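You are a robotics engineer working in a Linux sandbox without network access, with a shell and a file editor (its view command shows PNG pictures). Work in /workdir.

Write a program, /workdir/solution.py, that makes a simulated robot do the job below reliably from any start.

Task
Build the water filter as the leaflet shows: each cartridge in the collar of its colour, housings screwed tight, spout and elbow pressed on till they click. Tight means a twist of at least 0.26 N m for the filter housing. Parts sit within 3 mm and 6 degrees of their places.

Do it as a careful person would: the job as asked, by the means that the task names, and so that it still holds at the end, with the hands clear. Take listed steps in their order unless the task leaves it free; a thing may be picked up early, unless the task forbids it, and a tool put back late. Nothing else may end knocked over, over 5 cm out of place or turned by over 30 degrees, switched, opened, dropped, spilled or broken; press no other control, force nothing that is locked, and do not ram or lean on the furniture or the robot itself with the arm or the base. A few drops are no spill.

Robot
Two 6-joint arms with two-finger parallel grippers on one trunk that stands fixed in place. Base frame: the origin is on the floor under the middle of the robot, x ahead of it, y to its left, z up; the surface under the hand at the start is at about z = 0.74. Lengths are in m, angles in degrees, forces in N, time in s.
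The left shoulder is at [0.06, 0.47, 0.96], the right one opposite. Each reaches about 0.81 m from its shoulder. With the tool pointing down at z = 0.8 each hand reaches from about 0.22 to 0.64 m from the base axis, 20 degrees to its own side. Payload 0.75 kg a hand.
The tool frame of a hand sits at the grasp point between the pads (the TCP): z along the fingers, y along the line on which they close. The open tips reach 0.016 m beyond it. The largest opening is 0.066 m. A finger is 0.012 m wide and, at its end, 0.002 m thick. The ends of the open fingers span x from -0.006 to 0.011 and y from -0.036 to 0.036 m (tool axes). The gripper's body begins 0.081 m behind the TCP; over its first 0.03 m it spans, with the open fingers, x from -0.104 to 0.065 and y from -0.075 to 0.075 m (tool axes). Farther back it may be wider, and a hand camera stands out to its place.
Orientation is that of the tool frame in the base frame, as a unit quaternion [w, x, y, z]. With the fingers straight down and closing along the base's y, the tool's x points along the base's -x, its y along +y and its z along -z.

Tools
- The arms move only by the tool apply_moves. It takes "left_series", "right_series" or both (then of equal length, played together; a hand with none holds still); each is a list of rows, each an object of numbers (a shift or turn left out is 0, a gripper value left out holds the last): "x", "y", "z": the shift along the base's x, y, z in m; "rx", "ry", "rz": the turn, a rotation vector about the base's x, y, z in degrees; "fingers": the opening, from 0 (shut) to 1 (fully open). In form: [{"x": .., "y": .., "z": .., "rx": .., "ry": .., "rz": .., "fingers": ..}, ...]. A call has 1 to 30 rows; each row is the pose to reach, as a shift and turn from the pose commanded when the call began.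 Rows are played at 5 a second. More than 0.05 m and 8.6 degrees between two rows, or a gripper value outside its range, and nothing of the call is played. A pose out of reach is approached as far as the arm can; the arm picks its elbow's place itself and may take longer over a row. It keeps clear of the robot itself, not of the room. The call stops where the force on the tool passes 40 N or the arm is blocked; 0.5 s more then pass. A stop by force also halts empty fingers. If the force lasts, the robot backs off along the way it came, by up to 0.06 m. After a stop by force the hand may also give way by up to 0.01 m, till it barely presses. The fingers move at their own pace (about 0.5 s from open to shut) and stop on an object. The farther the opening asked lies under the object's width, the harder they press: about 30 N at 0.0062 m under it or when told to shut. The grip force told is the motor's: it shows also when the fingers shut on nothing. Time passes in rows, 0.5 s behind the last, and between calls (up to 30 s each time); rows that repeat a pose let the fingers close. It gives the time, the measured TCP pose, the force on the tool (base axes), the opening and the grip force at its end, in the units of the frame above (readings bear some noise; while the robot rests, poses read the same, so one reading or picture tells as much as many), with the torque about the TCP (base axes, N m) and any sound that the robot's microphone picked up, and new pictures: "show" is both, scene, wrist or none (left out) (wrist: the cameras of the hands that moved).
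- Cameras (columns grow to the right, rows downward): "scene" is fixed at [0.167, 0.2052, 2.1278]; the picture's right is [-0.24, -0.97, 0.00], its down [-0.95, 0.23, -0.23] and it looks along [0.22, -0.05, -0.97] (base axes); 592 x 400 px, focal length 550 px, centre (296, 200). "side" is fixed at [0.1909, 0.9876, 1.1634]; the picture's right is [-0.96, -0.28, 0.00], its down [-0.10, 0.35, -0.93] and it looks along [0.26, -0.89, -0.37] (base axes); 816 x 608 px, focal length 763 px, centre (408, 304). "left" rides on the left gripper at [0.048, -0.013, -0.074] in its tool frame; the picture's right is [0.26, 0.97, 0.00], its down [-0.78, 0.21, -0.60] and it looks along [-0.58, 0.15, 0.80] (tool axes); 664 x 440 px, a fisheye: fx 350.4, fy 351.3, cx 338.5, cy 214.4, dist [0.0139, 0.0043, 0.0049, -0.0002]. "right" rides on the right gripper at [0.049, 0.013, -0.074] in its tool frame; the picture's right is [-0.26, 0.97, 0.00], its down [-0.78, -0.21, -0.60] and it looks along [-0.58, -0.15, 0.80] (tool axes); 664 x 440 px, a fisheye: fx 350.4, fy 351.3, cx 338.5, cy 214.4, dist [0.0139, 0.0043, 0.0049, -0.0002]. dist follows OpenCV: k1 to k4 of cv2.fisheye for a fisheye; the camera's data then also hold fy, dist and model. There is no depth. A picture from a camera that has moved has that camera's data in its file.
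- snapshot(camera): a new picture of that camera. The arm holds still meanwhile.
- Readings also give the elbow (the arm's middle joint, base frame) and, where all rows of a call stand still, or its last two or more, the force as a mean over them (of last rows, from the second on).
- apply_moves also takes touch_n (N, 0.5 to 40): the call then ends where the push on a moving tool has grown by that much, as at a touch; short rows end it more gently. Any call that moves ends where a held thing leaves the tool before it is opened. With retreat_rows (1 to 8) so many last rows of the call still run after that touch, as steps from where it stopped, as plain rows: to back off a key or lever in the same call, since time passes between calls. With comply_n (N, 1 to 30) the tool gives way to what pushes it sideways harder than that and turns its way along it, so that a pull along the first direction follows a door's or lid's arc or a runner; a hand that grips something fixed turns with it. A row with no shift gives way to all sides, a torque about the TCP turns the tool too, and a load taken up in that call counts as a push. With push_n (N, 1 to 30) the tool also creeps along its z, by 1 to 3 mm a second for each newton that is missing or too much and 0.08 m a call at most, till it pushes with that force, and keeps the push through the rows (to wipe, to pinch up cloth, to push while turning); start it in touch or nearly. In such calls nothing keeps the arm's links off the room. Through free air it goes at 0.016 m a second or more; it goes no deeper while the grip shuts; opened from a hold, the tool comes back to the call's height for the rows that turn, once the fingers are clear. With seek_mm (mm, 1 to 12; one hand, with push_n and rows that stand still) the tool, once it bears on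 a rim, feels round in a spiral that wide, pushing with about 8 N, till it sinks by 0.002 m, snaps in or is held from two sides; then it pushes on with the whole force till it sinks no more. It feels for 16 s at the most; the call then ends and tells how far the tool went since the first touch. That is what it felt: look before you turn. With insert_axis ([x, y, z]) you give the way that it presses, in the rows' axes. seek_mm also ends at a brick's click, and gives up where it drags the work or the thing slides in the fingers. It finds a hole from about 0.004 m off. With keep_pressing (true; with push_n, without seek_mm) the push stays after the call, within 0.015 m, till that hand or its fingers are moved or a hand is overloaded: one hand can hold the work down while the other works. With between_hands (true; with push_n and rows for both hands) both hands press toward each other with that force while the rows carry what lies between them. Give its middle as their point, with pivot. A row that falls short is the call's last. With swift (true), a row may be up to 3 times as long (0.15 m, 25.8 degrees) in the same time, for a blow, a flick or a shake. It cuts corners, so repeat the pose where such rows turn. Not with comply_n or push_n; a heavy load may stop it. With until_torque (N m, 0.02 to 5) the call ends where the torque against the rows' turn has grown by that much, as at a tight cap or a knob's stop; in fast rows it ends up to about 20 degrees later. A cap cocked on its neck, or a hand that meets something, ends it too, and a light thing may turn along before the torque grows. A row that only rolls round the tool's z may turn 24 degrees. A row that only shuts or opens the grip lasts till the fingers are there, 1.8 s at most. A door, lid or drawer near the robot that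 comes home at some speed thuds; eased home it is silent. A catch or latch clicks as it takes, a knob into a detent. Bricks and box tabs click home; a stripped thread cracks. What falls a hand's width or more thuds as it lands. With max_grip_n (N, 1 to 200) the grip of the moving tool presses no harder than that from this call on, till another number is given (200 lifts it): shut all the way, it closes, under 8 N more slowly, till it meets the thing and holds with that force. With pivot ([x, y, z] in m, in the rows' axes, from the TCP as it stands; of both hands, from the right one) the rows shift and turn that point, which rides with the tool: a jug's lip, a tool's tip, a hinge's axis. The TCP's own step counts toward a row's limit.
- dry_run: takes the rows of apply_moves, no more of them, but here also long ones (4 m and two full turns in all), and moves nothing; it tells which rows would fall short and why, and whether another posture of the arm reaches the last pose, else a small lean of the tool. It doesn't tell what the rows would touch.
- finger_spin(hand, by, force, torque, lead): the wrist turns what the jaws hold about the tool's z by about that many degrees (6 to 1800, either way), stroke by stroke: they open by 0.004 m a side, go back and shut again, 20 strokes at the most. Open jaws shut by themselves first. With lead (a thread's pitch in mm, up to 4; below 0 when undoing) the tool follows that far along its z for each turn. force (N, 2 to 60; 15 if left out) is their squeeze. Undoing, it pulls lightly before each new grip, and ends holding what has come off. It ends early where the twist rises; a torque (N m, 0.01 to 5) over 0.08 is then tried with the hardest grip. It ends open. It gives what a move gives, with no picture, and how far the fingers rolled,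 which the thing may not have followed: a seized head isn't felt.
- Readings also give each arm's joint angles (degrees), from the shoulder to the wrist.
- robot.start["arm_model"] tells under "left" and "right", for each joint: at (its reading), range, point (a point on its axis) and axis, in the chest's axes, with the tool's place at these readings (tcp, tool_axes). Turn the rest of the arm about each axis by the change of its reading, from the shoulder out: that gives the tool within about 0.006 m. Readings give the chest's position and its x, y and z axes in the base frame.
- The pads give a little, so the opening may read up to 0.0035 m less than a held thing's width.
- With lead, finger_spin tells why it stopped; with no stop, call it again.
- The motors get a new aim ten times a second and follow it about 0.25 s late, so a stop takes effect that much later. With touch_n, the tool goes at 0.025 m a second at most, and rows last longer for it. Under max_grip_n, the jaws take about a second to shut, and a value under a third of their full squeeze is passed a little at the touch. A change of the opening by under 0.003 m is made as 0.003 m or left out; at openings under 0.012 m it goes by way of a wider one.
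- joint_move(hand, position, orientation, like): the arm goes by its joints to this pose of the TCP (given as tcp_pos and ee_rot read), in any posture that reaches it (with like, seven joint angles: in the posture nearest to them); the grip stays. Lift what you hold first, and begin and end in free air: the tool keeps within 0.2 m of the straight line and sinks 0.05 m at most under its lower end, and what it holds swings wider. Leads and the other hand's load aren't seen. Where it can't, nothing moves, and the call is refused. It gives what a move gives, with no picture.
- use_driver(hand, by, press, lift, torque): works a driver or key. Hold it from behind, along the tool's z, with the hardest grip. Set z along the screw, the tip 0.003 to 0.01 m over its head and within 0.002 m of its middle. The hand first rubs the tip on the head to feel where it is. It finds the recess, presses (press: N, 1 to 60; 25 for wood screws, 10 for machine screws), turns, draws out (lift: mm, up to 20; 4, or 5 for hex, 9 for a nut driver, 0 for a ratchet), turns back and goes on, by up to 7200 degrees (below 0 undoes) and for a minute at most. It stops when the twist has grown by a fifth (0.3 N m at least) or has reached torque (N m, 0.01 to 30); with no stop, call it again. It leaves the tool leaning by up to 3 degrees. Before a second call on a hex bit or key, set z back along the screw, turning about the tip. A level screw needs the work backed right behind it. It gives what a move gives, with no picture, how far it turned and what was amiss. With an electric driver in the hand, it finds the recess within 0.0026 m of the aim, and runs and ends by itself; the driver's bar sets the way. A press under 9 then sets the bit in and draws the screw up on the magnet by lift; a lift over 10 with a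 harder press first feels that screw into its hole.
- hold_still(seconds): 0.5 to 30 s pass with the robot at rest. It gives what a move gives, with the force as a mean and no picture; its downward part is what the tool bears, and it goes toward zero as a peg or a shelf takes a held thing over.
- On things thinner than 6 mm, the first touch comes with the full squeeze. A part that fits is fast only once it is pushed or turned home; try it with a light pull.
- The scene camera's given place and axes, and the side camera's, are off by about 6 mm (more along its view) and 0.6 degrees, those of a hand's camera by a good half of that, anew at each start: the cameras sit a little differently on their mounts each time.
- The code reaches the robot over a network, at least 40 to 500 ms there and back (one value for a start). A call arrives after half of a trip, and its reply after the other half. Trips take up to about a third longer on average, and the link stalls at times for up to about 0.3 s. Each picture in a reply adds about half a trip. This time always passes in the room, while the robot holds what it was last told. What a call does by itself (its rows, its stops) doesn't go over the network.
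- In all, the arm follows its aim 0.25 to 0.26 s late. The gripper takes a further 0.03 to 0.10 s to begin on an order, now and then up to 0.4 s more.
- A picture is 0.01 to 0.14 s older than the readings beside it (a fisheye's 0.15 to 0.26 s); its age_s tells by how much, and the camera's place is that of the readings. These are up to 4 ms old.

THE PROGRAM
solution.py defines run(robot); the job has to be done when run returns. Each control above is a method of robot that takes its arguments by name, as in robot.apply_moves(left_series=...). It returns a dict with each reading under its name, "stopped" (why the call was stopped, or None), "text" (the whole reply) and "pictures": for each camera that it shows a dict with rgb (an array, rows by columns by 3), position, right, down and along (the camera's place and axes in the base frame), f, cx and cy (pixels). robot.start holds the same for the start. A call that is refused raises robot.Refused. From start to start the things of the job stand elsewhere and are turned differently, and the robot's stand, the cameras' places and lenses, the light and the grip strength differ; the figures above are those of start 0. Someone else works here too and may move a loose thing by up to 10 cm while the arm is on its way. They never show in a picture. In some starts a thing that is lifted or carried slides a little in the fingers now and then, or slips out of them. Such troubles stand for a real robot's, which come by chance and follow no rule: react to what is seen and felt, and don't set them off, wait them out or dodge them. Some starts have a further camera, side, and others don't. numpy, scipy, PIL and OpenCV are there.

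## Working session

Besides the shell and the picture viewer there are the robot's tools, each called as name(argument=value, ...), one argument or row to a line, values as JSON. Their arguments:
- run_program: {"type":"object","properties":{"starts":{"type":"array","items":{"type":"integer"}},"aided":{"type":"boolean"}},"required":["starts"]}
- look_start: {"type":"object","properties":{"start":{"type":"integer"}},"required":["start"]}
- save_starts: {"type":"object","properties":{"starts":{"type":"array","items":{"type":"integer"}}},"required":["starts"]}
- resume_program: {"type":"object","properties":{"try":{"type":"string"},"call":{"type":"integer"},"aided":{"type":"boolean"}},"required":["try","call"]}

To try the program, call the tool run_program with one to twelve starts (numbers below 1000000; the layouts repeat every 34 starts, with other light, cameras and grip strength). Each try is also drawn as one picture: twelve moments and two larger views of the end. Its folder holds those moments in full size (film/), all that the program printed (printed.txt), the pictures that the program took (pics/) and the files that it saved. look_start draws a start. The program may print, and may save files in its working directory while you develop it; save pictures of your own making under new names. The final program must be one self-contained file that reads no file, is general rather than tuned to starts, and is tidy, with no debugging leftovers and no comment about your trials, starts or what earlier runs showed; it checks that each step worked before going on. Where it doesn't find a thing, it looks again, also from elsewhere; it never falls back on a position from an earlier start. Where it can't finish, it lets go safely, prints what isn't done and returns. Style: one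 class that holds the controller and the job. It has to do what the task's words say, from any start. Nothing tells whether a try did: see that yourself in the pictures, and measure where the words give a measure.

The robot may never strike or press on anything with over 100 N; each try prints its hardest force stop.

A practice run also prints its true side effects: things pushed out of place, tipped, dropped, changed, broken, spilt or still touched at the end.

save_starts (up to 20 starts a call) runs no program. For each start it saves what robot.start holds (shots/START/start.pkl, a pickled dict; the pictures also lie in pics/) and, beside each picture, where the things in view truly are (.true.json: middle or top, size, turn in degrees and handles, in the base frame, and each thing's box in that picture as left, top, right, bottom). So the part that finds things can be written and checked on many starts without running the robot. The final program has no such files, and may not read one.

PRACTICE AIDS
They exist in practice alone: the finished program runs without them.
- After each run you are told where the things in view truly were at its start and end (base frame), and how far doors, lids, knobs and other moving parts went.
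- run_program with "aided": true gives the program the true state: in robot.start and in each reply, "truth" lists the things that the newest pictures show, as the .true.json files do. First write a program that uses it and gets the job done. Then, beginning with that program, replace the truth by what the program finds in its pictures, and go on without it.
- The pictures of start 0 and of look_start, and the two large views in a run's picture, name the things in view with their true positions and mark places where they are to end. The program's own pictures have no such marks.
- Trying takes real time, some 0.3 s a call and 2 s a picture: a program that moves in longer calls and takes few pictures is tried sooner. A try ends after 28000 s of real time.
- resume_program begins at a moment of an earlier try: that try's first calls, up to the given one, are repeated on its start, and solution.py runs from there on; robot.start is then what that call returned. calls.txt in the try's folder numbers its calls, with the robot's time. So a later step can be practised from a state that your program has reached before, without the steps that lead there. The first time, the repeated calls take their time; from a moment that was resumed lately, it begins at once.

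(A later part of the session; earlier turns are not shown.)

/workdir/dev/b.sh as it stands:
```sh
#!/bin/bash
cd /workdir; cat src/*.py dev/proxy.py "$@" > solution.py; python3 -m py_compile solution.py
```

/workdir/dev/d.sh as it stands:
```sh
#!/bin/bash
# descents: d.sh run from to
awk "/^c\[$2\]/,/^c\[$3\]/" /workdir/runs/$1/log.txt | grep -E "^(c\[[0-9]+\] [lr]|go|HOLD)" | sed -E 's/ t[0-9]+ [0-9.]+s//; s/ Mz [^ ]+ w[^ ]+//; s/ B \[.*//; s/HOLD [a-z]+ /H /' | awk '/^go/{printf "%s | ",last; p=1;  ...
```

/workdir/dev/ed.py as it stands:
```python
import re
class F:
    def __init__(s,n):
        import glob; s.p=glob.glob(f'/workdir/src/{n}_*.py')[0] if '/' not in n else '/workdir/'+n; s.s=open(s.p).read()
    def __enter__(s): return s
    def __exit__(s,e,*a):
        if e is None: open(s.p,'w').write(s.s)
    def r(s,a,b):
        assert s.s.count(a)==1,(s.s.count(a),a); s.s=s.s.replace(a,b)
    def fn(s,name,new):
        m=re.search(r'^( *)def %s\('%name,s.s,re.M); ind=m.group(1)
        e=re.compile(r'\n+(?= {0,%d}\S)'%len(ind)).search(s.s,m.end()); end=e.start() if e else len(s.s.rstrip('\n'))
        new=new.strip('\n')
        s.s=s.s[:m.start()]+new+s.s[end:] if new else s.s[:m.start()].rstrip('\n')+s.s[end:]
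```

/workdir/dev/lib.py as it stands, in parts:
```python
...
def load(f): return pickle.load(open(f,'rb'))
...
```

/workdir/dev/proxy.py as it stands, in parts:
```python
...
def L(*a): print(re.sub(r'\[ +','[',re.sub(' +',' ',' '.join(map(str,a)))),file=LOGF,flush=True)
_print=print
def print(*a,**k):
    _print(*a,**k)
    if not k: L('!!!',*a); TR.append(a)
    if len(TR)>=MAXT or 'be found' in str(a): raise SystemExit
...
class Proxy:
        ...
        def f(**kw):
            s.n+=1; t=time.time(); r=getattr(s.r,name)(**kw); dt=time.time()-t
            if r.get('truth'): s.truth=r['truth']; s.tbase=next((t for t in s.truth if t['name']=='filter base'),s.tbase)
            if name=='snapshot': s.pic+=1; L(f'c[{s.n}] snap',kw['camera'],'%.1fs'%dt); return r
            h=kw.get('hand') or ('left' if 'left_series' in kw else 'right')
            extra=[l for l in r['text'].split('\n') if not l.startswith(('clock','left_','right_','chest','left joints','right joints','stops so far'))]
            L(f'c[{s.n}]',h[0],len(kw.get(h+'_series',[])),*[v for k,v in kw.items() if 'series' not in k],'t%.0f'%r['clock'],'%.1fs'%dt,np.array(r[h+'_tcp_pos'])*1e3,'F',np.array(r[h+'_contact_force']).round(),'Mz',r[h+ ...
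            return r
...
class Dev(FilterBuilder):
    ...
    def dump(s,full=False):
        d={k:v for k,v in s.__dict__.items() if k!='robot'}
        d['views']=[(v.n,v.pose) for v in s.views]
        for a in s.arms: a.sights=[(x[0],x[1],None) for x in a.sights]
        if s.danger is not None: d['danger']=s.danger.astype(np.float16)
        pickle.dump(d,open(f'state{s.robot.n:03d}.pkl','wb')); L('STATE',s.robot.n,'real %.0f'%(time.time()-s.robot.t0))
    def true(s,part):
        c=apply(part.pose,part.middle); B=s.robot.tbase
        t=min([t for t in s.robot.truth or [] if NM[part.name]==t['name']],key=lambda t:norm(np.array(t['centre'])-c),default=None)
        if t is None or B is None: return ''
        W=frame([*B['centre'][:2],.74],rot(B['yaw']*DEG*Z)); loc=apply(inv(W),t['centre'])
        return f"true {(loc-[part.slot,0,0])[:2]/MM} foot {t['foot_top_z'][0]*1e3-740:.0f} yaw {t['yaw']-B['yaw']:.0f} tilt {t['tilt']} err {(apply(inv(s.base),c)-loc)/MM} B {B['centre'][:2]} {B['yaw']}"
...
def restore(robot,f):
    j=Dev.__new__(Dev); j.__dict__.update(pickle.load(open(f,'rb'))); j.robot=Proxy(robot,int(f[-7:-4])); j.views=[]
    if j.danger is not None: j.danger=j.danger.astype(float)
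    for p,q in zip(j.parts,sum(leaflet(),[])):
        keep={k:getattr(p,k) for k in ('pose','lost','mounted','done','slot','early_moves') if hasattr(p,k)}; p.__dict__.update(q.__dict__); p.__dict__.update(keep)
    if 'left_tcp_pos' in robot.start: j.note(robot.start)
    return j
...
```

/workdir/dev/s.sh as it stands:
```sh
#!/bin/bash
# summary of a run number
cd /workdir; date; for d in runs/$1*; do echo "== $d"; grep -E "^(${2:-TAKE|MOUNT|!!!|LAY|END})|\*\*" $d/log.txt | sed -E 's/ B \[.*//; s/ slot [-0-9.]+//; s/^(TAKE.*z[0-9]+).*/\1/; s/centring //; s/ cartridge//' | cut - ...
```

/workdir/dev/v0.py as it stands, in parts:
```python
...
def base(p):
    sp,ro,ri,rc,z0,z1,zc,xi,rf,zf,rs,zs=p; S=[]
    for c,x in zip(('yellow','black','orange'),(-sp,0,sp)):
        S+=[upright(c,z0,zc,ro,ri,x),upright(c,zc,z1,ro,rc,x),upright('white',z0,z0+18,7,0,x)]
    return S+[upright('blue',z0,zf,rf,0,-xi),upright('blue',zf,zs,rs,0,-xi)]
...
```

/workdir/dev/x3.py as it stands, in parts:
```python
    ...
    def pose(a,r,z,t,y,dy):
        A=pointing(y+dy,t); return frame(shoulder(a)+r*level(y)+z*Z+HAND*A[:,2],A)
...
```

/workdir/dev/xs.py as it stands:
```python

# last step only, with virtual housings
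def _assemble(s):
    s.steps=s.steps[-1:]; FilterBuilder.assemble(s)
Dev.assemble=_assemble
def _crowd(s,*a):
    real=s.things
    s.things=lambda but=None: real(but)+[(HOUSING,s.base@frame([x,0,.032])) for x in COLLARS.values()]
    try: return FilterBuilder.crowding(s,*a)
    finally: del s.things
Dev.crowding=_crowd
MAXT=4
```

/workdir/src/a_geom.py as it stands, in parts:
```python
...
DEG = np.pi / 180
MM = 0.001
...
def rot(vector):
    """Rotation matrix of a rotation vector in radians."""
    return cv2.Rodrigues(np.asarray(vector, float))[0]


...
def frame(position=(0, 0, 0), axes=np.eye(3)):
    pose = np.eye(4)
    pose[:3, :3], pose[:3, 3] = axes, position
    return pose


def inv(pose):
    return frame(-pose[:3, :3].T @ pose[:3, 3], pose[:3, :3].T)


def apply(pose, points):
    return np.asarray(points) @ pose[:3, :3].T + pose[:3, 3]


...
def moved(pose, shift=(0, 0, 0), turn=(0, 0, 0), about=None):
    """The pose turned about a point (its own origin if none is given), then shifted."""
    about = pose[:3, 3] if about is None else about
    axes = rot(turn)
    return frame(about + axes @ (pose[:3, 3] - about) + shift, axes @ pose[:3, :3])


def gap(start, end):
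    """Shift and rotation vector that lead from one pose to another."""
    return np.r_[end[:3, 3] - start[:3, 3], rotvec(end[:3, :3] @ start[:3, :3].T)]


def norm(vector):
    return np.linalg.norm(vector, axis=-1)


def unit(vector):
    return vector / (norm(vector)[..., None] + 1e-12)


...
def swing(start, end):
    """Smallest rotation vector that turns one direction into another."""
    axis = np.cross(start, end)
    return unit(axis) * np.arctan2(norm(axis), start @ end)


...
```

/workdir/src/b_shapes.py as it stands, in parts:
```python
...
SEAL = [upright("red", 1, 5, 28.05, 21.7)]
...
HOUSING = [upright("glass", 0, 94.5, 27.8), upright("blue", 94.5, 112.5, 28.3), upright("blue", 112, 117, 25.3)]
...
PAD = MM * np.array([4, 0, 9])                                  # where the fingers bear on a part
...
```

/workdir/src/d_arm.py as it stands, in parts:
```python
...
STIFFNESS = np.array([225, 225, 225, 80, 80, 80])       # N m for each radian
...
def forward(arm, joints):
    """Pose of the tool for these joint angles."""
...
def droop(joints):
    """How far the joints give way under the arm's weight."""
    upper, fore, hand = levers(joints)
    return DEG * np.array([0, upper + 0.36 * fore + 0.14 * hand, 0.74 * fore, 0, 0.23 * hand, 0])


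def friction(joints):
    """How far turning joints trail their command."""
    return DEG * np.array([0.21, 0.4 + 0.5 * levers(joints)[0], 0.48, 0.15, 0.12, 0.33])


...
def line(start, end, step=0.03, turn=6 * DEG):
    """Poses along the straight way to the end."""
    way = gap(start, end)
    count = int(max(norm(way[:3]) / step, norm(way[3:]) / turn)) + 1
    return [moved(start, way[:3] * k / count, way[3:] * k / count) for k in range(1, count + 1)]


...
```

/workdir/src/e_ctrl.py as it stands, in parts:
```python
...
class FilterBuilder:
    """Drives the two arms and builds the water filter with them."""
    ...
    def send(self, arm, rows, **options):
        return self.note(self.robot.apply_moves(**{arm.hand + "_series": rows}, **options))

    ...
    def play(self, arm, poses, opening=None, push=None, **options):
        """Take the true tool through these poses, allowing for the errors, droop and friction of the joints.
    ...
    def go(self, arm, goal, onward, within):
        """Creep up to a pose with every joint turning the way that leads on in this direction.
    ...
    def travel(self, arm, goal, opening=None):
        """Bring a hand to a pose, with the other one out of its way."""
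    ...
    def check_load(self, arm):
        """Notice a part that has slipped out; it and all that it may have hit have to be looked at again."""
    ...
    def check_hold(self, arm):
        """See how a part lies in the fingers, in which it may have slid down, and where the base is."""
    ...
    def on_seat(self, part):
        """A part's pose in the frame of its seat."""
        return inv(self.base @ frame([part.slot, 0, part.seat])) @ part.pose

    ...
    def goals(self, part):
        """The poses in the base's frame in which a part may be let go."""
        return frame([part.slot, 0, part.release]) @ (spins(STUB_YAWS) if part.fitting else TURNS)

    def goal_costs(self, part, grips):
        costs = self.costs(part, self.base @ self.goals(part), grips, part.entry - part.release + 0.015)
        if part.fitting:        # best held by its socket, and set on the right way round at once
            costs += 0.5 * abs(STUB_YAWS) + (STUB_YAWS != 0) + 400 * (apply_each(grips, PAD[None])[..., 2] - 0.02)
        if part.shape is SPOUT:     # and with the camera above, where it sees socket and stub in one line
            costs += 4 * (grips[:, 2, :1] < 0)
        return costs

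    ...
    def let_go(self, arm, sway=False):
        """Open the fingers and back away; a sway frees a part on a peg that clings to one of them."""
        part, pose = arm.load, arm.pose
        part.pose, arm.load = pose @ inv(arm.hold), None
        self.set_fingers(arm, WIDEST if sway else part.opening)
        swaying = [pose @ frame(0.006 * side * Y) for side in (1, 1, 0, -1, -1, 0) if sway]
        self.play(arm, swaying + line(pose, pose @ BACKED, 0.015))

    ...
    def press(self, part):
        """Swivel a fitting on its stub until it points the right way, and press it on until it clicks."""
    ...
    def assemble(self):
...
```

run_program(
  starts=[11,8],
  aided=true,
)

```text
start 11: the program ran to its end; ended at 185 s after 61 calls; force stops 0; side effects: wf spout is still touched; picture: runs/034_start11/film.png
truly, at the start (base frame, m): filter base middle [0.451, 0.094, 0.763], turned -94.0 degrees; housing seal middle [0.332, 0.272, 0.743], turned 118.0 degrees; sediment cartridge middle [0.544, 0.31, 0.795], turned -25.0 degrees; centring ring middle [0.317, -0.015, 0.746], turned 113.0 degrees; housing seal middle [0.418, 0.317, 0.743], turned 98.0 degrees; carbon cartridge middle [0.407, 0.442, 0.795], turned 51.0 degrees; centring ring middle [0.32, -0.24, 0.746], turned 91.0 degrees; housing seal middle [0.334, 0.129, 0.743], turned -99.0 degrees; resin cartridge middle [0.567, 0.43, 0.795], turned -105.0 degrees; centring ring middle [0.442, -0.203, 0.746], turned -92.0 degrees; filter housing middle [0.586, 0.06, 0.798], turned 174.0 degrees; filter housing middle [0.592, 0.164, 0.798], turned 107.0 degrees; filter housing middle [0.647, -0.091, 0.798], turned 49.0 degrees; inlet elbow middle [0.312, 0.371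, 0.755], turned 75.0 degrees; swivel spout middle [0.344, 0.034, 0.756], turned 173.0 degrees; knurled clamp nut middle [0.393, -0.285, 0.753], turned -90.0 degrees
truly, at the end (base frame, m): filter base middle [0.451, 0.094, 0.763], turned -94.0 degrees; housing seal middle [0.332, 0.272, 0.743], turned 118.0 degrees; sediment cartridge middle [0.544, 0.31, 0.795], turned -25.0 degrees; centring ring middle [0.317, -0.015, 0.746], turned 113.0 degrees; housing seal middle [0.418, 0.317, 0.743], turned 98.0 degrees; carbon cartridge middle [0.407, 0.442, 0.795], turned 51.0 degrees; centring ring middle [0.32, -0.24, 0.746], turned 91.0 degrees; housing seal middle [0.333, 0.129, 0.743], turned -99.0 degrees; resin cartridge middle [0.567, 0.43, 0.795], turned -105.0 degrees; centring ring middle [0.442, -0.203, 0.746], turned -92.0 degrees; filter housing middle [0.586, 0.06, 0.798], turned 174.0 degrees; filter housing middle [0.592, 0.164, 0.798], turned 107.0 degrees; filter housing middle [0.647, -0.091, 0.798], turned 49.0 degrees; inlet elbow middle [0.312, 0.371, 0.755], turned 75.0 degrees; swivel spout middle [0.422, -0.068, 0.877], turned -46.0 degrees; spout holder middle [0.448, -0.118, 0.751], turned -90.0 degrees

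start 8: the program ran to its end; ended at 309 s after 127 calls; force stops 0; side effects: wf spout is still touched; picture: runs/034_start8/film.png
truly, at the start (base frame, m): filter base middle [0.424, 0.171, 0.763], turned -94.0 degrees; housing seal middle [0.369, 0.461, 0.743], turned -23.0 degrees; sediment cartridge middle [0.581, 0.402, 0.795], turned -95.0 degrees; centring ring middle [0.319, 0.061, 0.746], turned 20.0 degrees; housing seal middle [0.544, 0.298, 0.743], turned 140.0 degrees; carbon cartridge middle [0.651, 0.429, 0.795], turned -163.0 degrees; centring ring middle [0.346, -0.138, 0.746], turned 17.0 degrees; housing seal middle [0.312, 0.138, 0.743], turned -82.0 degrees; resin cartridge middle [0.543, 0.213, 0.795], turned -71.0 degrees; centring ring middle [0.308, -0.019, 0.746], turned 82.0 degrees; filter housing middle [0.557, 0.125, 0.798], turned 67.0 degrees; filter housing middle [0.538, 0.017, 0.798], turned 5.0 degrees; filter housing middle [0.596, -0.108, 0.798], turned -177.0 degrees; inlet elbow middle [0.633, 0.275, 0.755], turned 109.0 degrees; swivel spout middle [0.514, -0.117, 0.749], turned 67.0 degrees; knurled clamp nut middle [0.393, -0.235, 0.753], turned -90.0 degrees
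truly, at the end (base frame, m): filter base middle [0.424, 0.171, 0.763], turned -94.0 degrees; housing seal middle [0.369, 0.461, 0.743], turned -23.0 degrees; sediment cartridge middle [0.581, 0.402, 0.795], turned -95.0 degrees; centring ring middle [0.319, 0.061, 0.746], turned 20.0 degrees; housing seal middle [0.544, 0.298, 0.743], turned 140.0 degrees; carbon cartridge middle [0.651, 0.429, 0.795], turned -163.0 degrees; centring ring middle [0.346, -0.138, 0.746], turned 17.0 degrees; housing seal middle [0.312, 0.138, 0.743], turned -82.0 degrees; resin cartridge middle [0.543, 0.213, 0.795], turned -71.0 degrees; centring ring middle [0.308, -0.019, 0.746], turned 82.0 degrees; filter housing middle [0.557, 0.125, 0.798], turned 67.0 degrees; filter housing middle [0.538, 0.017, 0.798], turned 5.0 degrees; filter housing middle [0.596, -0.108, 0.798], turned -177.0 degrees; inlet elbow middle [0.633, 0.275, 0.755], turned 109.0 degrees; swivel spout middle [0.406, 0.005, 0.879], turned -30.0 degrees; spout holder middle [0.448, -0.066, 0.751], turned -90.0 degrees
```

```bash
cd /workdir; dev/s.sh 034 'TAKE|HOLD|!!!|LAY|END|STATE|FOUND (spout|elbow)'
```

```text
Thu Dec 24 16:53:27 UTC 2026
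== runs/034_start11
STATE 27 real 131
FOUND elbow [313.8 370.4 740. ] [-0. 0. 1.] true [-123.6 -158. ] foot 0 yaw 169 tilt 0 err [1.7 -1.1 -0.1]
FOUND spout [338.1 117.8 758.1] [0.3 -0.9 -0.1] true [-75.7 -102.6] foot -12 yaw 267 tilt 96 err [0.6 0.5 -0.6]
STATE 49 real 229
TAKE spout left tilt -29 z21
HOLD spout tilt 2.1 true [16.7 -18.9] foot 62 yaw 48 tilt 0 err [-2.9 -2.4 -0.8]
HOLD spout tilt 1.2 true [20.6 -17.6] foot 58 yaw 48 tilt 2 err [-2.4 -1.9 0. ]
STATE 61 real 282
END real 282
== runs/034_start8
STATE 28 real 136
FOUND elbow [633.3 279.2 739.9] [0. 0. 1.] true [24.7 201.2] foot 0 yaw 203 tilt 0 err [1.9 1.4 -0.2]
FOUND spout [564.8 -53.9 751.2] [-0.4 -0.9 -0.1] true [138. 109.9] foot -7 yaw 161 tilt 93 err [0.5 -0.7 -3.1]
STATE 51 real 237
TAKE spout right tilt 11 z120
LAY [292.1 -75.5 752.8]
HOLD spout tilt 94.5 true [131. -33.] foot 14 yaw 239 tilt 91 err [0.3 -3.8 0.9]
STATE 74 real 293
FOUND spout [293.9 -76.2 748.7] [1. 0. 0.1] true [132.5 -26.8] foot -11 yaw 174 tilt 88 err [-1.6 -4. 0. ]
TAKE spout left tilt -14 z21
LAY [330.3 362.3 752.8]
HOLD spout tilt 93.7 true [-353.1 -20.7] foot 11 yaw -75 tilt 93 err [0.4 1.1 -0.2]
STATE 104 real 354
FOUND spout [329.3 360.8 750.7] [0.9 0.5 -0. ] true [-349.9 -22.5] foot -7 yaw -55 tilt 93 err [0.1 1. -1. ]
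TAKE spout left tilt 45 z21
HOLD spout tilt 0.8 true [22.1 -10.5] foot 59 yaw 64 tilt 1 err [-3.1 -4.3 2.5]
HOLD spout tilt 0.2 true [23.9 -7.4] foot 60 yaw 64 tilt 1 err [-3. -3.5 3.2]
STATE 127 real 410
END real 410
```

```bash
cd /workdir; cat > dev/x5.py <<'E'

def setup(robot,f):
    s=restore(robot,'/workdir/runs/'+f); arm=next(a for a in s.arms if a.load); part=arm.load
    V=unit(arm.pose[:3,1]*[1,1,0]); U=unit(arm.pose[:3,2]*[1,1,0])
    def tool(h,u=0,v=0): return moved(s.base@s.goal,(h*MM-part.release)*Z+MM*(u*U+v*V))@arm.hold
    def rep(tag=''):
        P=arm.pose@inv(arm.hold); part.pose=P; d=(P[:3,3]-apply(s.base,[part.slot,0,0]))/MM
        L('R',tag,s.robot.n,np.array([d@U,d@V,d[2]]),s.true(part).split(' B')[0]); return np.array([d@U,d@V,d[2]])
    return s,arm,part,tool,rep,U,V
E
cat > dev/x6.py <<'E'
def run(robot):
    s,arm,part,tool,rep,U,V=setup(robot,'034_start8/state127.pkl')
    s.check_hold(arm)
    J=np.array([gap(arm.pose,forward(arm,arm.read+arm.errors[:6]+d))[:3]*1e5 for d in np.eye(6)*1e-5]); A=np.array([U,V,Z]); L('R compliance',*(A@(J.T/STIFFNESS@J)@A.T/MM))
    s.go(arm,tool(51,-4),-Z,.7); rep('go')
    for h in (49,47,45,43,41,39,37):
        s.play(arm,[tool(h,-4)],push=0); rep(h)
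    s.check_hold(arm); rep('seen')
    s.play(arm,line(arm.pose,tool(58),.005)); s.check_hold(arm); rep('up')
    s.go(arm,tool(51),-Z,.7); rep('go')
    for h in (49,47,45,43,41,39,37):
        s.play(arm,[tool(h)],push=0); rep(h)
    s.check_hold(arm); rep('seen')
E
dev/b.sh dev/xs.py dev/x5.py dev/x6.py
```

```text
(no output)
```

resume_program(
  try="034_start8",
  call=127,
  aided=true,
)

```text
start 8: the program ran to its end; ended at 337 s after 27 calls; force stops 0; side effects: wf spout is still touched; picture: runs/035_start8/film.png
truly, at the start (base frame, m): filter base middle [0.424, 0.171, 0.763], turned -94.0 degrees; housing seal middle [0.369, 0.461, 0.743], turned -23.0 degrees; sediment cartridge middle [0.581, 0.402, 0.795], turned -95.0 degrees; centring ring middle [0.319, 0.061, 0.746], turned 20.0 degrees; housing seal middle [0.544, 0.298, 0.743], turned 140.0 degrees; carbon cartridge middle [0.651, 0.429, 0.795], turned -163.0 degrees; centring ring middle [0.346, -0.138, 0.746], turned 17.0 degrees; housing seal middle [0.312, 0.138, 0.743], turned -82.0 degrees; resin cartridge middle [0.543, 0.213, 0.795], turned -71.0 degrees; centring ring middle [0.308, -0.019, 0.746], turned 82.0 degrees; filter housing middle [0.557, 0.125, 0.798], turned 67.0 degrees; filter housing middle [0.538, 0.017, 0.798], turned 5.0 degrees; filter housing middle [0.596, -0.108, 0.798], turned -177.0 degrees; inlet elbow middle [0.633, 0.275, 0.755], turned 109.0 degrees; swivel spout middle [0.514, -0.117, 0.749], turned 67.0 degrees; knurled clamp nut middle [0.393, -0.235, 0.753], turned -90.0 degrees
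truly, at the end (base frame, m): filter base middle [0.424, 0.171, 0.763], turned -94.0 degrees; housing seal middle [0.369, 0.461, 0.743], turned -23.0 degrees; sediment cartridge middle [0.581, 0.402, 0.795], turned -95.0 degrees; centring ring middle [0.319, 0.061, 0.746], turned 20.0 degrees; housing seal middle [0.544, 0.298, 0.743], turned 140.0 degrees; carbon cartridge middle [0.651, 0.429, 0.795], turned -163.0 degrees; centring ring middle [0.346, -0.138, 0.746], turned 17.0 degrees; housing seal middle [0.312, 0.138, 0.743], turned -82.0 degrees; resin cartridge middle [0.543, 0.213, 0.795], turned -71.0 degrees; centring ring middle [0.308, -0.019, 0.746], turned 82.0 degrees; filter housing middle [0.557, 0.125, 0.798], turned 67.0 degrees; filter housing middle [0.538, 0.017, 0.798], turned 5.0 degrees; filter housing middle [0.596, -0.108, 0.798], turned -177.0 degrees; inlet elbow middle [0.633, 0.275, 0.755], turned 109.0 degrees; swivel spout middle [0.408, 0.003, 0.862], turned -30.0 degrees; spout holder middle [0.448, -0.066, 0.751], turned -90.0 degrees
```

```bash
cd /workdir; cat > dev/r.sh <<'E'
#!/bin/bash
cd /workdir; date; for d in $(ls -d runs/* | tail -${1:-1}); do echo == $d; grep -E '^(R |HOLD|!!!|F [0-9]+ spout)|\*\*' $d/log.txt | sed -E 's/ B \[.*//; s/ t[0-9]+ [0-9.]+s//' | cut -c1-${2:-400}; done
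E
chmod +x dev/r.sh; dev/r.sh
```

```text
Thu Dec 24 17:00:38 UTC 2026
== runs/035_start8
F 128 spout 0.86 [0.2 -0.1 -0.4 0. -0.2 0.1]
HOLD spout tilt 0.2 true [23.9 -6.4] foot 60 yaw 64 tilt 1 err [-2.6 -4.4 2.7]
R compliance [0.7 -0.3 0.8] [-0.3 1.8 0.3] [0.8 0.3 1.9]
R go 130 [-4.2 -0.2 50.1] true [20.1 -10.6] foot 47 yaw 64 tilt 1 err [-1.5 -4.9 2.2]
R 49 131 [-3.3 -1.9 48.6] true [20.1 -9.6] foot 45 yaw 64 tilt 1 err [-1.6 -4.6 2.4]
R 47 132 [-3.4 0.2 47.8] true [21.2 -11.6] foot 45 yaw 64 tilt 0 err [-1.8 -4.4 2.8]
R 45 133 [-3. 0.4 47. ] true [22.1 -10.5] foot 44 yaw 64 tilt 1 err [-2. -4.9 1.9]
R 43 134 [-2.2 0.8 46.3] true [22.1 -10.5] foot 44 yaw 64 tilt 0 err [-1.7 -4.8 2.3]
R 41 135 [-2.3 0.9 46.4] true [22.1 -10.5] foot 44 yaw 64 tilt 0 err [-1.9 -4.5 2.5]
R 39 136 [-2.1 0.8 46.1] true [22.1 -10.5] foot 44 yaw 64 tilt 0 err [-1.8 -4.4 2.1]
R 37 137 [-2.2 1. 43.6] true [21.2 -11.6] foot 41 yaw 64 tilt 2 err [-0.8 -3.6 2.6]
F 138 spout 0.87 [-0.5 -0.5 -0.8 1. -2.3 1.3]
HOLD spout tilt 2.0 true [21.2 -11.6] foot 41 yaw 64 tilt 2 err [-0.7 -2.5 3. ]
R seen 138 [-3.9 -1.5 44.6] true [21.2 -11.6] foot 41 yaw 64 tilt 2 err [-0.7 -2.5 3. ]
F 140 spout 0.91 [0.2 0.4 1.3 -0.9 4. -1.2]
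HOLD spout tilt 4.1 true [20.1 -10.6] foot 54 yaw 64 tilt 3 err [-3.6 -4.5 2.4]
R up 140 [0.3 -0.6 57. ] true [20.1 -10.6] foot 54 yaw 64 tilt 3 err [-3.6 -4.5 2.4]
R go 146 [-0.5 -0.6 50.4] true [21.9 -7.5] foot 48 yaw 64 tilt 1 err [-1.4 -4.8 1.4]
R 49 147 [0.4 -0.7 50.9] true [21.9 -7.5] foot 49 yaw 64 tilt 0 err [-1.3 -4.1 1.9]
R 47 148 [0.6 -0.8 49.1] true [21.9 -7.5] foot 47 yaw 64 tilt 0 err [-1.2 -4. 2.1]
R 45 149 [1. -0.6 47.3] true [22.9 -7.4] foot 45 yaw 64 tilt 0 err [-2. -3.9 1.4]
R 43 150 [1.3 0.2 46.7] true [23.9 -6.4] foot 45 yaw 64 tilt 0 err [-2. -4.9 1.8]
R 41 151 [1.3 0.9 46.2] true [24.8 -6.3] foot 44 yaw 64 tilt 2 err [-2.5 -5.9 2.2]
R 39 152 [1.5 1. 46. ] true [24.8 -5.3] foot 44 yaw 64 tilt 2 err [-2.2 -7.1 1.9]
R 37 153 [1.8 1. 45.7] true [25.7 -4.2] foot 43 yaw 64 tilt 4 err [-2.9 -7.9 1.6]
F 154 spout 0.77 [0.1 0.1 0. -0.2 -3.3 -0.5]
HOLD spout tilt 2.4 true [25.7 -4.2] foot 43 yaw 64 tilt 4 err [-3.2 -4.2 2.6]
R seen 154 [0.8 -0.2 46.5] true [25.7 -4.2] foot 43 yaw 64 tilt 4 err [-3.2 -4.2 2.6]
```

```bash
cd /workdir; cat > dev/x6.py <<'E'
def run(robot):
    s,arm,part,tool,rep,U,V=setup(robot,'034_start8/state127.pkl')
    for u,v in ((0,0),(-4,0),(-2,3),(-2,-1.5)):
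        s.check_hold(arm)
        s.go(arm,tool(50,u,v),-Z,.7); rep('go')
        s.play(arm,[tool(47,u,v),tool(45,u,v)],push=0); rep(45)
        s.send(arm,[{}]*3,push_n=6,seek_mm=4,insert_axis=[0,0,-1]); rep('seek'); arm.aim=arm.read-droop(arm.read)/2
        s.send(arm,[{'z':.005*k} for k in range(1,7)]); arm.aim=arm.read-droop(arm.read)-friction(arm.read)*[0,1,0,0,0,0]; rep('up')
        s.play(arm,line(arm.pose,tool(60),.005))
    s.check_hold(arm)
E
dev/b.sh dev/xs.py dev/x5.py dev/x6.py
```

```text
(no output)
```

resume_program(
  try="034_start8",
  call=127,
  aided=true,
)

```text
start 8: the program ran to its end; ended at 398 s after 53 calls; force stops 0; side effects: wf spout is still touched; picture: runs/036_start8/film.png
truly, at the start (base frame, m): filter base middle [0.424, 0.171, 0.763], turned -94.0 degrees; housing seal middle [0.369, 0.461, 0.743], turned -23.0 degrees; sediment cartridge middle [0.581, 0.402, 0.795], turned -95.0 degrees; centring ring middle [0.319, 0.061, 0.746], turned 20.0 degrees; housing seal middle [0.544, 0.298, 0.743], turned 140.0 degrees; carbon cartridge middle [0.651, 0.429, 0.795], turned -163.0 degrees; centring ring middle [0.346, -0.138, 0.746], turned 17.0 degrees; housing seal middle [0.312, 0.138, 0.743], turned -82.0 degrees; resin cartridge middle [0.543, 0.213, 0.795], turned -71.0 degrees; centring ring middle [0.308, -0.019, 0.746], turned 82.0 degrees; filter housing middle [0.557, 0.125, 0.798], turned 67.0 degrees; filter housing middle [0.538, 0.017, 0.798], turned 5.0 degrees; filter housing middle [0.596, -0.108, 0.798], turned -177.0 degrees; inlet elbow middle [0.633, 0.275, 0.755], turned 109.0 degrees; swivel spout middle [0.514, -0.117, 0.749], turned 67.0 degrees; knurled clamp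 nut middle [0.393, -0.235, 0.753], turned -90.0 degrees
truly, at the end (base frame, m): filter base middle [0.423, 0.172, 0.763], turned -94.0 degrees; housing seal middle [0.369, 0.461, 0.743], turned -23.0 degrees; sediment cartridge middle [0.581, 0.402, 0.795], turned -95.0 degrees; centring ring middle [0.319, 0.061, 0.746], turned 20.0 degrees; housing seal middle [0.544, 0.298, 0.743], turned 140.0 degrees; carbon cartridge middle [0.651, 0.429, 0.795], turned -163.0 degrees; centring ring middle [0.346, -0.138, 0.746], turned 17.0 degrees; housing seal middle [0.312, 0.138, 0.743], turned -82.0 degrees; resin cartridge middle [0.543, 0.213, 0.795], turned -71.0 degrees; centring ring middle [0.308, -0.019, 0.746], turned 82.0 degrees; filter housing middle [0.557, 0.125, 0.798], turned 67.0 degrees; filter housing middle [0.538, 0.017, 0.798], turned 5.0 degrees; filter housing middle [0.596, -0.108, 0.798], turned -177.0 degrees; inlet elbow middle [0.633, 0.275, 0.755], turned 109.0 degrees; swivel spout middle [0.411, 0.002, 0.874], turned -23.0 degrees; spout holder middle [0.448, -0.066, 0.751], turned -90.0 degrees
```

```bash
cd /workdir; dev/r.sh
```

```text
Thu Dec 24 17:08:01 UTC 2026
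== runs/036_start8
F 128 spout 0.86 [-0. 0.1 0.1 0. -0.2 0.1]
HOLD spout tilt 0.2 true [23.9 -6.4] foot 60 yaw 64 tilt 1 err [-2.7 -4.3 2. ]
R go 138 [-0.2 0.5 50.5] true [22.9 -7.4] foot 48 yaw 64 tilt 1 err [-1.4 -5. 2.5]
R 45 139 [1.9 1.1 48.2] true [23.9 -7.4] foot 46 yaw 64 tilt 0 err [-1.4 -4.3 2.3]
c[140] l 3 6 4 [0, 0, -1] [391.9 23.9 799. ] F [-0. 0. 2.] Mz 0.01 w22.1/33 ** the left tool went since the first touch: [-0.0014, 0.001, -0.0083] stopped in row 3 (left hand): it sank and bears again, or is held from two sides; the commanded pose is now the measured one
R seek 140 [1.7 1.2 39.1] true [27.4 -0.1] foot 36 yaw 65 tilt 8 err [-6.5 -13.4 2.2]
R up 141 [-8.4 4.4 41.5] true [27.7 -1.1] foot 37 yaw 66 tilt 8 err [-6.2 -20.2 2.3]
F 143 spout 0.71 [-0.7 -0.1 1.4 0.3 -9.4 0.7]
HOLD spout tilt 10.0 true [24.6 -3.3] foot 53 yaw 66 tilt 6 err [-1.6 -2.4 0.3]
R go 155 [-2.9 0.3 49.9] true [18.1 -17.6] foot 48 yaw 65 tilt 5 err [1.5 2.3 -0. ]
R 45 156 [-2.6 1. 50.8] true [19.1 -17.5] foot 49 yaw 65 tilt 5 err [1.1 1.9 -0.1]
c[157] l 3 6 4 [0, 0, -1] [390.5 28.1 788.4] F [-1. 1. 2.] Mz 0.0 w22.1/32 ** the left tool went since the first touch: [0.0013, -0.0002, -0.0132] stopped in row 3 (left hand): it sank and bears again, or is held from two sides; the commanded pose is now the measured one
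R seek 157 [0.2 0. 31.5] true [20.9 -12.4] foot 31 yaw 67 tilt 2 err [-1.7 -2.8 -0.5]
R up 158 [-0.5 0.1 51.6] true [21.9 -12.4] foot 51 yaw 67 tilt 1 err [-2.1 -2.9 -0.5]
F 160 spout 0.70 [0.4 -0.1 -1. -0.8 0.7 -0.7]
HOLD spout tilt 1.4 true [21.8 -10.4] foot 58 yaw 67 tilt 1 err [-5.1 -2.9 1.8]
R go 167 [-2.4 2.5 50.1] true [25.8 -11.2] foot 48 yaw 68 tilt 2 err [-3.5 -3.9 1.2]
R 45 168 [-1.4 3.6 47. ] true [26.9 -12.1] foot 46 yaw 68 tilt 1 err [-3.8 -3.2 1.1]
c[169] l 3 6 4 [0, 0, -1] [388.5 27.1 788.2] F [-1. 1. 2.] Mz -0.03 w22.1/33 ** the left tool went since the first touch: [-0.0008, 0.0036, -0.0157] stopped in row 3 (left hand): it sank and bears again, or is held from two sides; the commanded pose is now the measured one
R seek 169 [-1.5 1.2 32. ] true [24. -8.4] foot 31 yaw 72 tilt 1 err [-5.4 -9.5 1. ]
R up 170 [-1.7 1.5 53.6] true [25. -8.3] foot 52 yaw 72 tilt 1 err [-5.2 -9.3 0.6]
F 172 spout 0.68 [0.3 0.1 -0.4 0.3 -0.6 0.2]
HOLD spout tilt 0.9 true [24.7 -4.3] foot 55 yaw 70 tilt 3 err [-6.1 -8.1 2.6]
R go 175 [-2. -0.9 49.6] true [23.8 -5.4] foot 47 yaw 70 tilt 2 err [-4.5 -7.9 1.7]
R 45 176 [-1.8 -1. 45.9] true [24.8 -5.3] foot 44 yaw 70 tilt 2 err [-5.4 -7.9 0.9]
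c[177] l 3 6 4 [0, 0, -1] [389.2 28. 788.2] F [-0. 2. 1.] Mz -0.03 w21.8/33 ** the left tool went since the first touch: [-0.0016, 0.0002, -0.0137] stopped in row 3 (left hand): it sank and bears again, or is held from two sides; the commanded pose is now the measured one
R seek 177 [-1.8 1. 32.4] true [24.7 -4.3] foot 31 yaw 71 tilt 3 err [-6.1 -12.2 1.6]
R up 178 [-2.5 1.2 53. ] true [25.6 -3.2] foot 51 yaw 71 tilt 3 err [-6.3 -13.2 1.2]
F 180 spout 0.71 [0.6 0. -0.5 0.2 -3.2 -0.7]
HOLD spout tilt 3.3 true [27.4 -0.1] foot 55 yaw 71 tilt 5 err [-6.8 -9.7 3.7]
```

```bash
cd /workdir; grep -E '^c\[(140|157|169|177)\]' runs/036_start8/log.txt | cut -c1-60; for d in runs/03[0-2]_* runs/029*; do echo -n "$d: "; grep -E '^(TAKE|HOLD|LAY)' $d/log.txt | awk '/^TAKE/{if(n)printf "%s%d ",nm,n; n=0; nm=substr($2,1,3)} /^LAY/{nm="L"nm} /^HOLD/{n++} END{print nm n}'; done; dev/d.sh 032_start7 150 520 | cut -c1-260 | grep -v '^ *$' | head -60
```

```text
c[140] l 3 6 4 [0, 0, -1] t328 9.7s [391.9 23.9 799. ] F [-0
c[157] l 3 6 4 [0, 0, -1] t351 12.8s [390.5 28.1 788.4] F [-
c[169] l 3 6 4 [0, 0, -1] t380 34.6s [388.5 27.1 788.2] F [-
c[177] l 3 6 4 [0, 0, -1] t395 12.4s [389.2 28. 788.2] F [-0
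runs/030_start4: elb0
runs/030_start6: Lhou0
runs/030_start7: Lhou0
runs/031_start7: 
runs/032_start11: Lspo1 sea1 sea1 sea1 bla1 yel2 ora1 cen1 cen4 cen3 hou4 hou1 hou2 Lspo9 Lspo9 Lspo9 spo0
runs/032_start7: sea1 sea1 sea1 ora2 yel1 bla2 cen1 cen1 cen3 hou1 hou3
runs/032_start8: sea1 sea1 sea1 bla1 yel1 ora1 cen1 cen1 cen1 hou1 hou1 Lhou1 hou1 Lspo9 spo7 elb0
runs/029_start4: spo0
runs/029_start5: elb0
runs/029_start6: elb0
c[151] l 1 [456.5 20.3 879.9] F [-3. 2. -1.] | 4 [455.7 19.8 875.4] F [0. 1. 2.] | 3 [455.7 19.8 865.1] F [1. -0. 2.] | 4 [456.9 17.7 894.2] F [2. -0. -6.] | 
H cartridge tilt 0.1 true [3. 2.] foot 60 yaw 237 tilt 0 err [-0.2 0.3 -0.2]
   c[157] l 1 [455.1 20.5 883.8] F [1. 0. 2.] | 5 [454.3 20.9 873. ] F [1. -2. 3.] | 3 [454.5 21.2 861.9] F [0. -2. 2.] | 1 200 [454.7 21.4 861.7] F [-1. 1. 2.] | 11 [446. 27.2 915. ] F [3. -5. -4.] | 12 [537.8 327.1 891.5] F [-0. -0. 3.] | 5 [545.4 324.6 843.
H cartridge tilt 4.1 true [-2. 2.] foot 57 yaw -19 tilt 4 err [-0.7 -0.6 -0.7]
   c[172] l 1 [455.9 188.3 886.9] F [0. -1. 2.] | 5 [455.3 188.1 876.4] F [0. -0. 4.] | 3 [455.4 188.8 864.3] F [1. -0. 5.] | 1 200 [454.7 188.5 863.1] F [-1. -1. 3.] | 11 [449.4 186.8 913.9] F [2. -1. -5.] | 19 [581.1 192.8 888.8] F [0. -1. 3.] | 5 [582.7 181
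H cartridge tilt 0.7 true [-2. -2.] foot 60 yaw 249 tilt 0 err [0.8 0.7 0.3]
   c[196] l 1 [454.1 106.3 883.1] F [0. 1. -2.] | 4 [453.8 104.4 879.7] F [0. -1. 2.] | 3 [454. 104.5 868.1] F [1. -0. 2.] | 4 [454.7 103.4 897.6] F [1. -0. -6.] | 
H cartridge tilt 0.5 true [2. 1.] foot 58 yaw 249 tilt 0 err [0.1 -0.1 -0.2]
   c[205] l 3 [453.8 105.3 886.7] F [4. -2. 0.] | 5 [452.7 105.8 876.4] F [-5. 5. 1.] | 3 [453.7 104.7 866.3] F [0. -0. 3.] | 1 200 [454.2 104.8 866.2] F [0. -0. 3.] | 11 [445.4 105.9 919.1] F [1. -0. -5.] | 13 [296.5 -12.5 811. ] F [-1. -0. 3.] | 5 [309. -15.
H ring tilt 0.5 true [-1. 3.] foot 151 yaw -39 tilt 0 err [-0.8 -0.7 -0.8]
   c[228] l 1 [451.9 104.8 898.8] F [0. 0. 2.] | 5 [451.5 103.6 892.9] F [-3. 3. 3.] | 3 [451.8 104. 887.7] F [1. -1. 2.] | 1 200 [450.5 105.9 884.2] F [-8. 9. 1.] | 11 [443.8 98. 939.9] F [1. -0. -4.] | 17 [314. 95.3 810.2] F [0. 0. 3.] | 5 [316.6 92.9 759.9]
H ring tilt 0.7 true [2. -1.] foot 151 yaw 215 tilt 0 err [0.2 0.4 -0.5]
   c[243] l 1 [453.9 185.9 896.9] F [-2. 1. 2.] | 5 [454. 185.3 887.1] F [0. 0. 4.] | 2 [454. 185.2 882.6] F [0. -1. 4.] | 1 200 [453.3 185.2 881.4] F [-2. 2. 2.] | 11 [454.2 182.2 934.4] F [0. -1. -5.] | 15 [308.7 -97.8 808.7] F [2. -1. 4.] | 5 [313.3 -106.1 
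H ring tilt 0.8 true [-1. 3.] foot 145 yaw 195 tilt 1 err [-0.7 -0.2 0.3]
   c[264] l 1 [454.2 20.7 898.6] F [-4. 4. 0.] | 5 [454.5 20.7 894.1] F [2. -2. 4.] | 3 [455.5 19. 912. ] F [2. -2. -6.] | 
H ring tilt 0.7 true [2. 3.] foot 153 yaw 194 tilt 1 err [0.4 0.4 -0.4]
   c[278] l 1 [453.2 21. 900.5] F [-1. 2. 1.] | 5 [453. 20.7 893. ] F [-5. 5. 1.] | 3 [453.4 20.2 889.8] F [1. -1. 2.] | 3 [454.9 17.9 912.3] F [2. -1. -4.] | 
H ring tilt 1.7 true [3. 2.] foot 152 yaw 194 tilt 2 err [0.6 0.5 0.1]
   c[284] l 1 [452.1 22.3 898.9] F [-4. 4. 2.] | 5 [451.2 23.2 886.5] F [4. -4. 3.] | 2 [452.2 21. 887.1] F [-10. 11. -0.] | 1 200 [452.1 20.6 887.4] F [-10. 11. -1.] | 11 [444.6 27.5 937.6] F [-1. -2. -4.] | 7 [573.8 119.3 899.6] F [-1. 1. 2.] | 5 [581.1 100.
H tilt 0.5 true [1. 1.] foot 149 yaw 232 tilt 1 err [0.6 -2.5 0.7]
   c[299] l 1 [453.4 186.6 996. ] F [2. -2. 2.] | 5 [453.2 187. 988.5] F [-1. 0. 2.] | 14 [450.7 186.5 892.3] F [-3. 2. 4.] | 1 200 [451.4 186. 892.2] F [0. -2. 3.] | 5 [432.4 180.4 941.3] F [2. -0. -5.] | 9 [453.6 190.5 943.5] F [-9. 6. -1.] | 5 [452.6 191.4 
H tilt 0.2 true [2. 2.] foot 151 yaw 31 tilt 0 err [0.8 -1.2 0.6]
   c[362] r 1 [450.3 27.8 989.9] F [-5. -6. -3.] | 4 [449.9 27.1 983.1] F [4. 6. 2.] | 13 [449.7 26.7 893.4] F [1. 1. 2.] | 12 [449.9 27.8 1005.6] F [2. 0. -5.] | 
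H tilt 0.8 true [-1. 0.] foot 153 yaw 31 tilt 1 err [0.5 -0.6 0.4]
   c[375] r 3 [450.7 26. 993.6] F [6. 4. 3.] | 5 [450.2 26.6 988. ] F [1. 2. 3.] | 3 [450.7 25.4 1006.5] F [1. 1. -7.] | 
H tilt 0.6 true [2. 1.] foot 153 yaw 33 tilt 0 err [0. -1.2 0.6]
   c[390] r 1 [450.8 24.6 994.1] F [3. 2. 2.] | 5 [450. 24.5 986.1] F [11. 10. 0.] | 14 [449.6 23.4 892.4] F [1. 0. 2.] | 1 200 [449. 23. 891.3] F [-4. -5. 1.] | 5 [444. -5.7 938.8] F [8. 10. -1.] | 8 [394.8 -28. 1006.8] F [-9. -13. -4.] | 30 [252.8 -705.3 108grep: runs/031_start7/log.txt: No such file or directory
```

```bash
cd /workdir/dev; python3 - <<'E'
from ed import F
with F('e') as f:
    f.fn('insert','''
    def lower(self, arm, goal, step):
        """Lower the held part, feeling round for the way in if it is held up; tells whether it got down."""
        for push in () if arm.load.fitting else (0, 2):
            self.play(arm, line(arm.pose, goal, step), push=push)
            self.check_load(arm)
            if gap(goal, arm.pose)[2] < 0.003:
                return True
        self.drive(arm, [arm.aim] * 3, push_n=6, seek_mm=4, insert_axis=[0, 0, -1])
        self.check_load(arm)
        return gap(goal, arm.pose)[2] < 0.003

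    def insert(self, arm):
        """Lower the held part into its place and let go of it there, unless it has yet to be pressed on."""
        part, side = arm.load, arm is self.arms[1]
        goal = None

        def tool(height):
            return moved(self.base @ goal, (height - part.release) * Z) @ arm.hold

        for _ in range(5):
            if goal is None or norm(gap(arm.pose, tool(part.entry))[:2]) > 0.02:
                costs = self.goal_costs(part, arm.hold[None])[int(side), 0]
                if costs.min() == np.inf:
                    break
                goal = self.goals(part)[costs.argmin()]
                self.travel(arm, tool(part.entry + 0.015))
            else:
                self.play(arm, line(arm.pose, moved(arm.pose, gap(arm.pose, tool(part.entry + 0.015))[2] * Z), 0.01))
            self.check_load(arm)
            self.check_hold(arm)
            if norm(gap(arm.pose, tool(part.entry))[:2]) > 0.02:
                continue
            if part.shape is SEAL:
                self.go(arm, tool(part.release), -Z, 0.6)
                return self.let_go(arm)
            self.go(arm, tool(part.entry + 0.004), -Z, 0.8)
            if not self.lower(arm, tool(part.entry - 0.008), 0.003):
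                continue
            if part.fitting:
                return self.settle_hold(arm)
            if part.shape is HOUSING:
                self.go(arm, tool(part.release + 0.005), -Z, 1)
            if self.lower(arm, tool(part.release), 0.005):
                return self.let_go(arm, sway=part.release == part.seat)
        raise RuntimeError(f"the {part.name} didn't go in")

    def settle_hold(self, arm):
        """A fitting that has gone onto its stub is centred by it, and will be set upright in the fingers."""
        self.check_hold(arm)
        part = arm.load
        off = self.on_seat(part)
        pad = apply(arm.hold, PAD) + apply(inv(off), off[:3, 3] * [2, 2, 1])
        axes = (rot(swing(part.pose[:3, 2], Z) / 2) @ part.pose[:3, :3]).T @ arm.pose[:3, :3]
        arm.hold = frame(pad - axes @ PAD, axes)
''')
E
cat > x6.py <<'E'
def run(robot):
    s,arm,part,tool,rep,U,V=setup(robot,'034_start8/state127.pkl')
    _d=s.drive; _s=s.send; last={}
    def send(a,rows,**k):
        last['r']=r=_s(a,rows,**k); return r
    def drive(a,*p,**k):
        ok=_d(a,*p,**k); r=last['r']; w=np.r_[r[a.hand+'_contact_force'],r[a.hand+'_moment']]
        J=np.array([gap(forward(a,a.read),forward(a,a.read+d))*1e5 for d in np.eye(6)*1e-5])
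        L('Q',ok,*(((a.read-a.aim-droop(a.read))/DEG).round(2)),*((J@w/STIFFNESS/DEG).round(2))); return ok
    s.send,s.drive=send,drive
    try:
        FilterBuilder.insert(s,arm); rep('in'); s.press(part); part.done=True; FilterBuilder.assemble(s)
    except SystemExit: s.dump()
E
cd ..; dev/b.sh dev/xs.py dev/x5.py dev/x6.py
```

```text
(no output)
```

resume_program(
  try="034_start8",
  call=127,
  aided=true,
)

```text
start 8: the program crashed; ended at 331 s after 11 calls; force stops 0; side effects: wf spout is still touched; picture: runs/037_start8/film.png
truly, at the start (base frame, m): filter base middle [0.424, 0.171, 0.763], turned -94.0 degrees; housing seal middle [0.369, 0.461, 0.743], turned -23.0 degrees; sediment cartridge middle [0.581, 0.402, 0.795], turned -95.0 degrees; centring ring middle [0.319, 0.061, 0.746], turned 20.0 degrees; housing seal middle [0.544, 0.298, 0.743], turned 140.0 degrees; carbon cartridge middle [0.651, 0.429, 0.795], turned -163.0 degrees; centring ring middle [0.346, -0.138, 0.746], turned 17.0 degrees; housing seal middle [0.312, 0.138, 0.743], turned -82.0 degrees; resin cartridge middle [0.543, 0.213, 0.795], turned -71.0 degrees; centring ring middle [0.308, -0.019, 0.746], turned 82.0 degrees; filter housing middle [0.557, 0.125, 0.798], turned 67.0 degrees; filter housing middle [0.538, 0.017, 0.798], turned 5.0 degrees; filter housing middle [0.596, -0.108, 0.798], turned -177.0 degrees; inlet elbow middle [0.633, 0.275, 0.755], turned 109.0 degrees; swivel spout middle [0.514, -0.117, 0.749], turned 67.0 degrees; knurled clamp nut middle [0.393, -0.235, 0.753], turned -90.0 degrees
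truly, at the end (base frame, m): filter base middle [0.424, 0.171, 0.763], turned -94.0 degrees; housing seal middle [0.369, 0.461, 0.743], turned -23.0 degrees; sediment cartridge middle [0.581, 0.402, 0.795], turned -95.0 degrees; centring ring middle [0.319, 0.061, 0.746], turned 20.0 degrees; housing seal middle [0.544, 0.298, 0.743], turned 140.0 degrees; carbon cartridge middle [0.651, 0.429, 0.795], turned -163.0 degrees; centring ring middle [0.346, -0.138, 0.746], turned 17.0 degrees; housing seal middle [0.312, 0.138, 0.743], turned -82.0 degrees; resin cartridge middle [0.543, 0.213, 0.795], turned -71.0 degrees; centring ring middle [0.308, -0.019, 0.746], turned 82.0 degrees; filter housing middle [0.557, 0.125, 0.798], turned 67.0 degrees; filter housing middle [0.538, 0.017, 0.798], turned 5.0 degrees; filter housing middle [0.596, -0.108, 0.798], turned -177.0 degrees; inlet elbow middle [0.633, 0.275, 0.755], turned 109.0 degrees; swivel spout middle [0.407, 0.004, 0.849], turned -25.0 degrees; spout holder middle [0.448, -0.066, 0.751], turned -90.0 degrees
Traceback (most recent call last):
  File "solution.py", line 1658, in run
    FilterBuilder.insert(s,arm); rep('in'); s.press(part); part.done=True; FilterBuilder.assemble(s)
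                                            ~~~~~~~^^^^^^
  File "solution.py", line 1602, in press
    def press(s,p): s.dump(); super().press(p)
                    ~~~~~~^^
  File "solution.py", line 1588, in dump
    pickle.dump(d,open(f'state{s.robot.n:03d}.pkl','wb')); L('STATE',s.robot.n,'real %.0f'%(time.time()-s.robot.t0))
    ~~~~~~~~~~~^^^^^^^^^^^^^^^^^^^^^^^^^^^^^^^^^^^^^^^^^^
AttributeError: Can't get local object 'run.<locals>.send'
```

```bash
cd /workdir; dev/s.sh 037 'TAKE|HOLD|MOUNT|R |!!!|LAY|END|STATE' 330 | sed 's/the commanded pose.*//'; grep '^Q False' runs/037*/log.txt; python3 - <<'E'
import numpy as np,glob
A=np.array([[float(x) for x in l.split()[2:]] for l in open(glob.glob('/workdir/runs/037*/log.txt')[0]) if l.startswith('Q True')])
for j in range(6):
    k=np.polyfit(A[:,6+j],A[:,j],1); print(j,k.round(2),A[:,j].std().round(2),(A[:,j]-np.polyval(k,A[:,6+j])).std().round(2))
E
```

```text
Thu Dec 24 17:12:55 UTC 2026
== runs/037_start8
HOLD spout tilt 0.6 true [18.9 -7.7] foot 55 yaw 64 tilt 1 err [-3. -3.8 2.3]
c[137] l 3 6 4 [0, 0, -1] t331 18.5s [389.1 25.5 791.8] F [-2. 4. 3.] Mz -0.06 w22.1/33 ** the left tool went since the first touch: [-0.0055, 0.0031, -0.0156] stopped in row 3 (left hand): it sank and bears again, or is held from two sides; 
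HOLD spout tilt 1.8 true [24.8 -5.3] foot 31 yaw 69 tilt 3 err [-4.6 -6. 3.9]
R in 138 [0.3 -0.1 34.6] true [24.8 -5.3] foot 31 yaw 69 tilt 3 err [-3.3 -5.3 3.8]
Q False 0.0 -0.53 -0.22 0.0 -0.08 0.0 0.08 -0.21 0.22 -0.07 0.07 0.01
0 [-0.97  0.  ] 0.13 0.11
1 [-0.03 -0.7 ] 0.11 0.11
2 [0.4  0.26] 0.11 0.09
3 [6.85 0.46] 1.33 1.28
4 [-1.34  0.1 ] 0.17 0.16
5 [29.89 -0.09] 1.25 1.18
```

```bash
cd /workdir; sed -i "s/if k!='robot'}/if k!='robot' and not callable(v)}/" dev/proxy.py; dev/b.sh dev/xs.py dev/x5.py dev/x6.py
```

```text
(no output)
```

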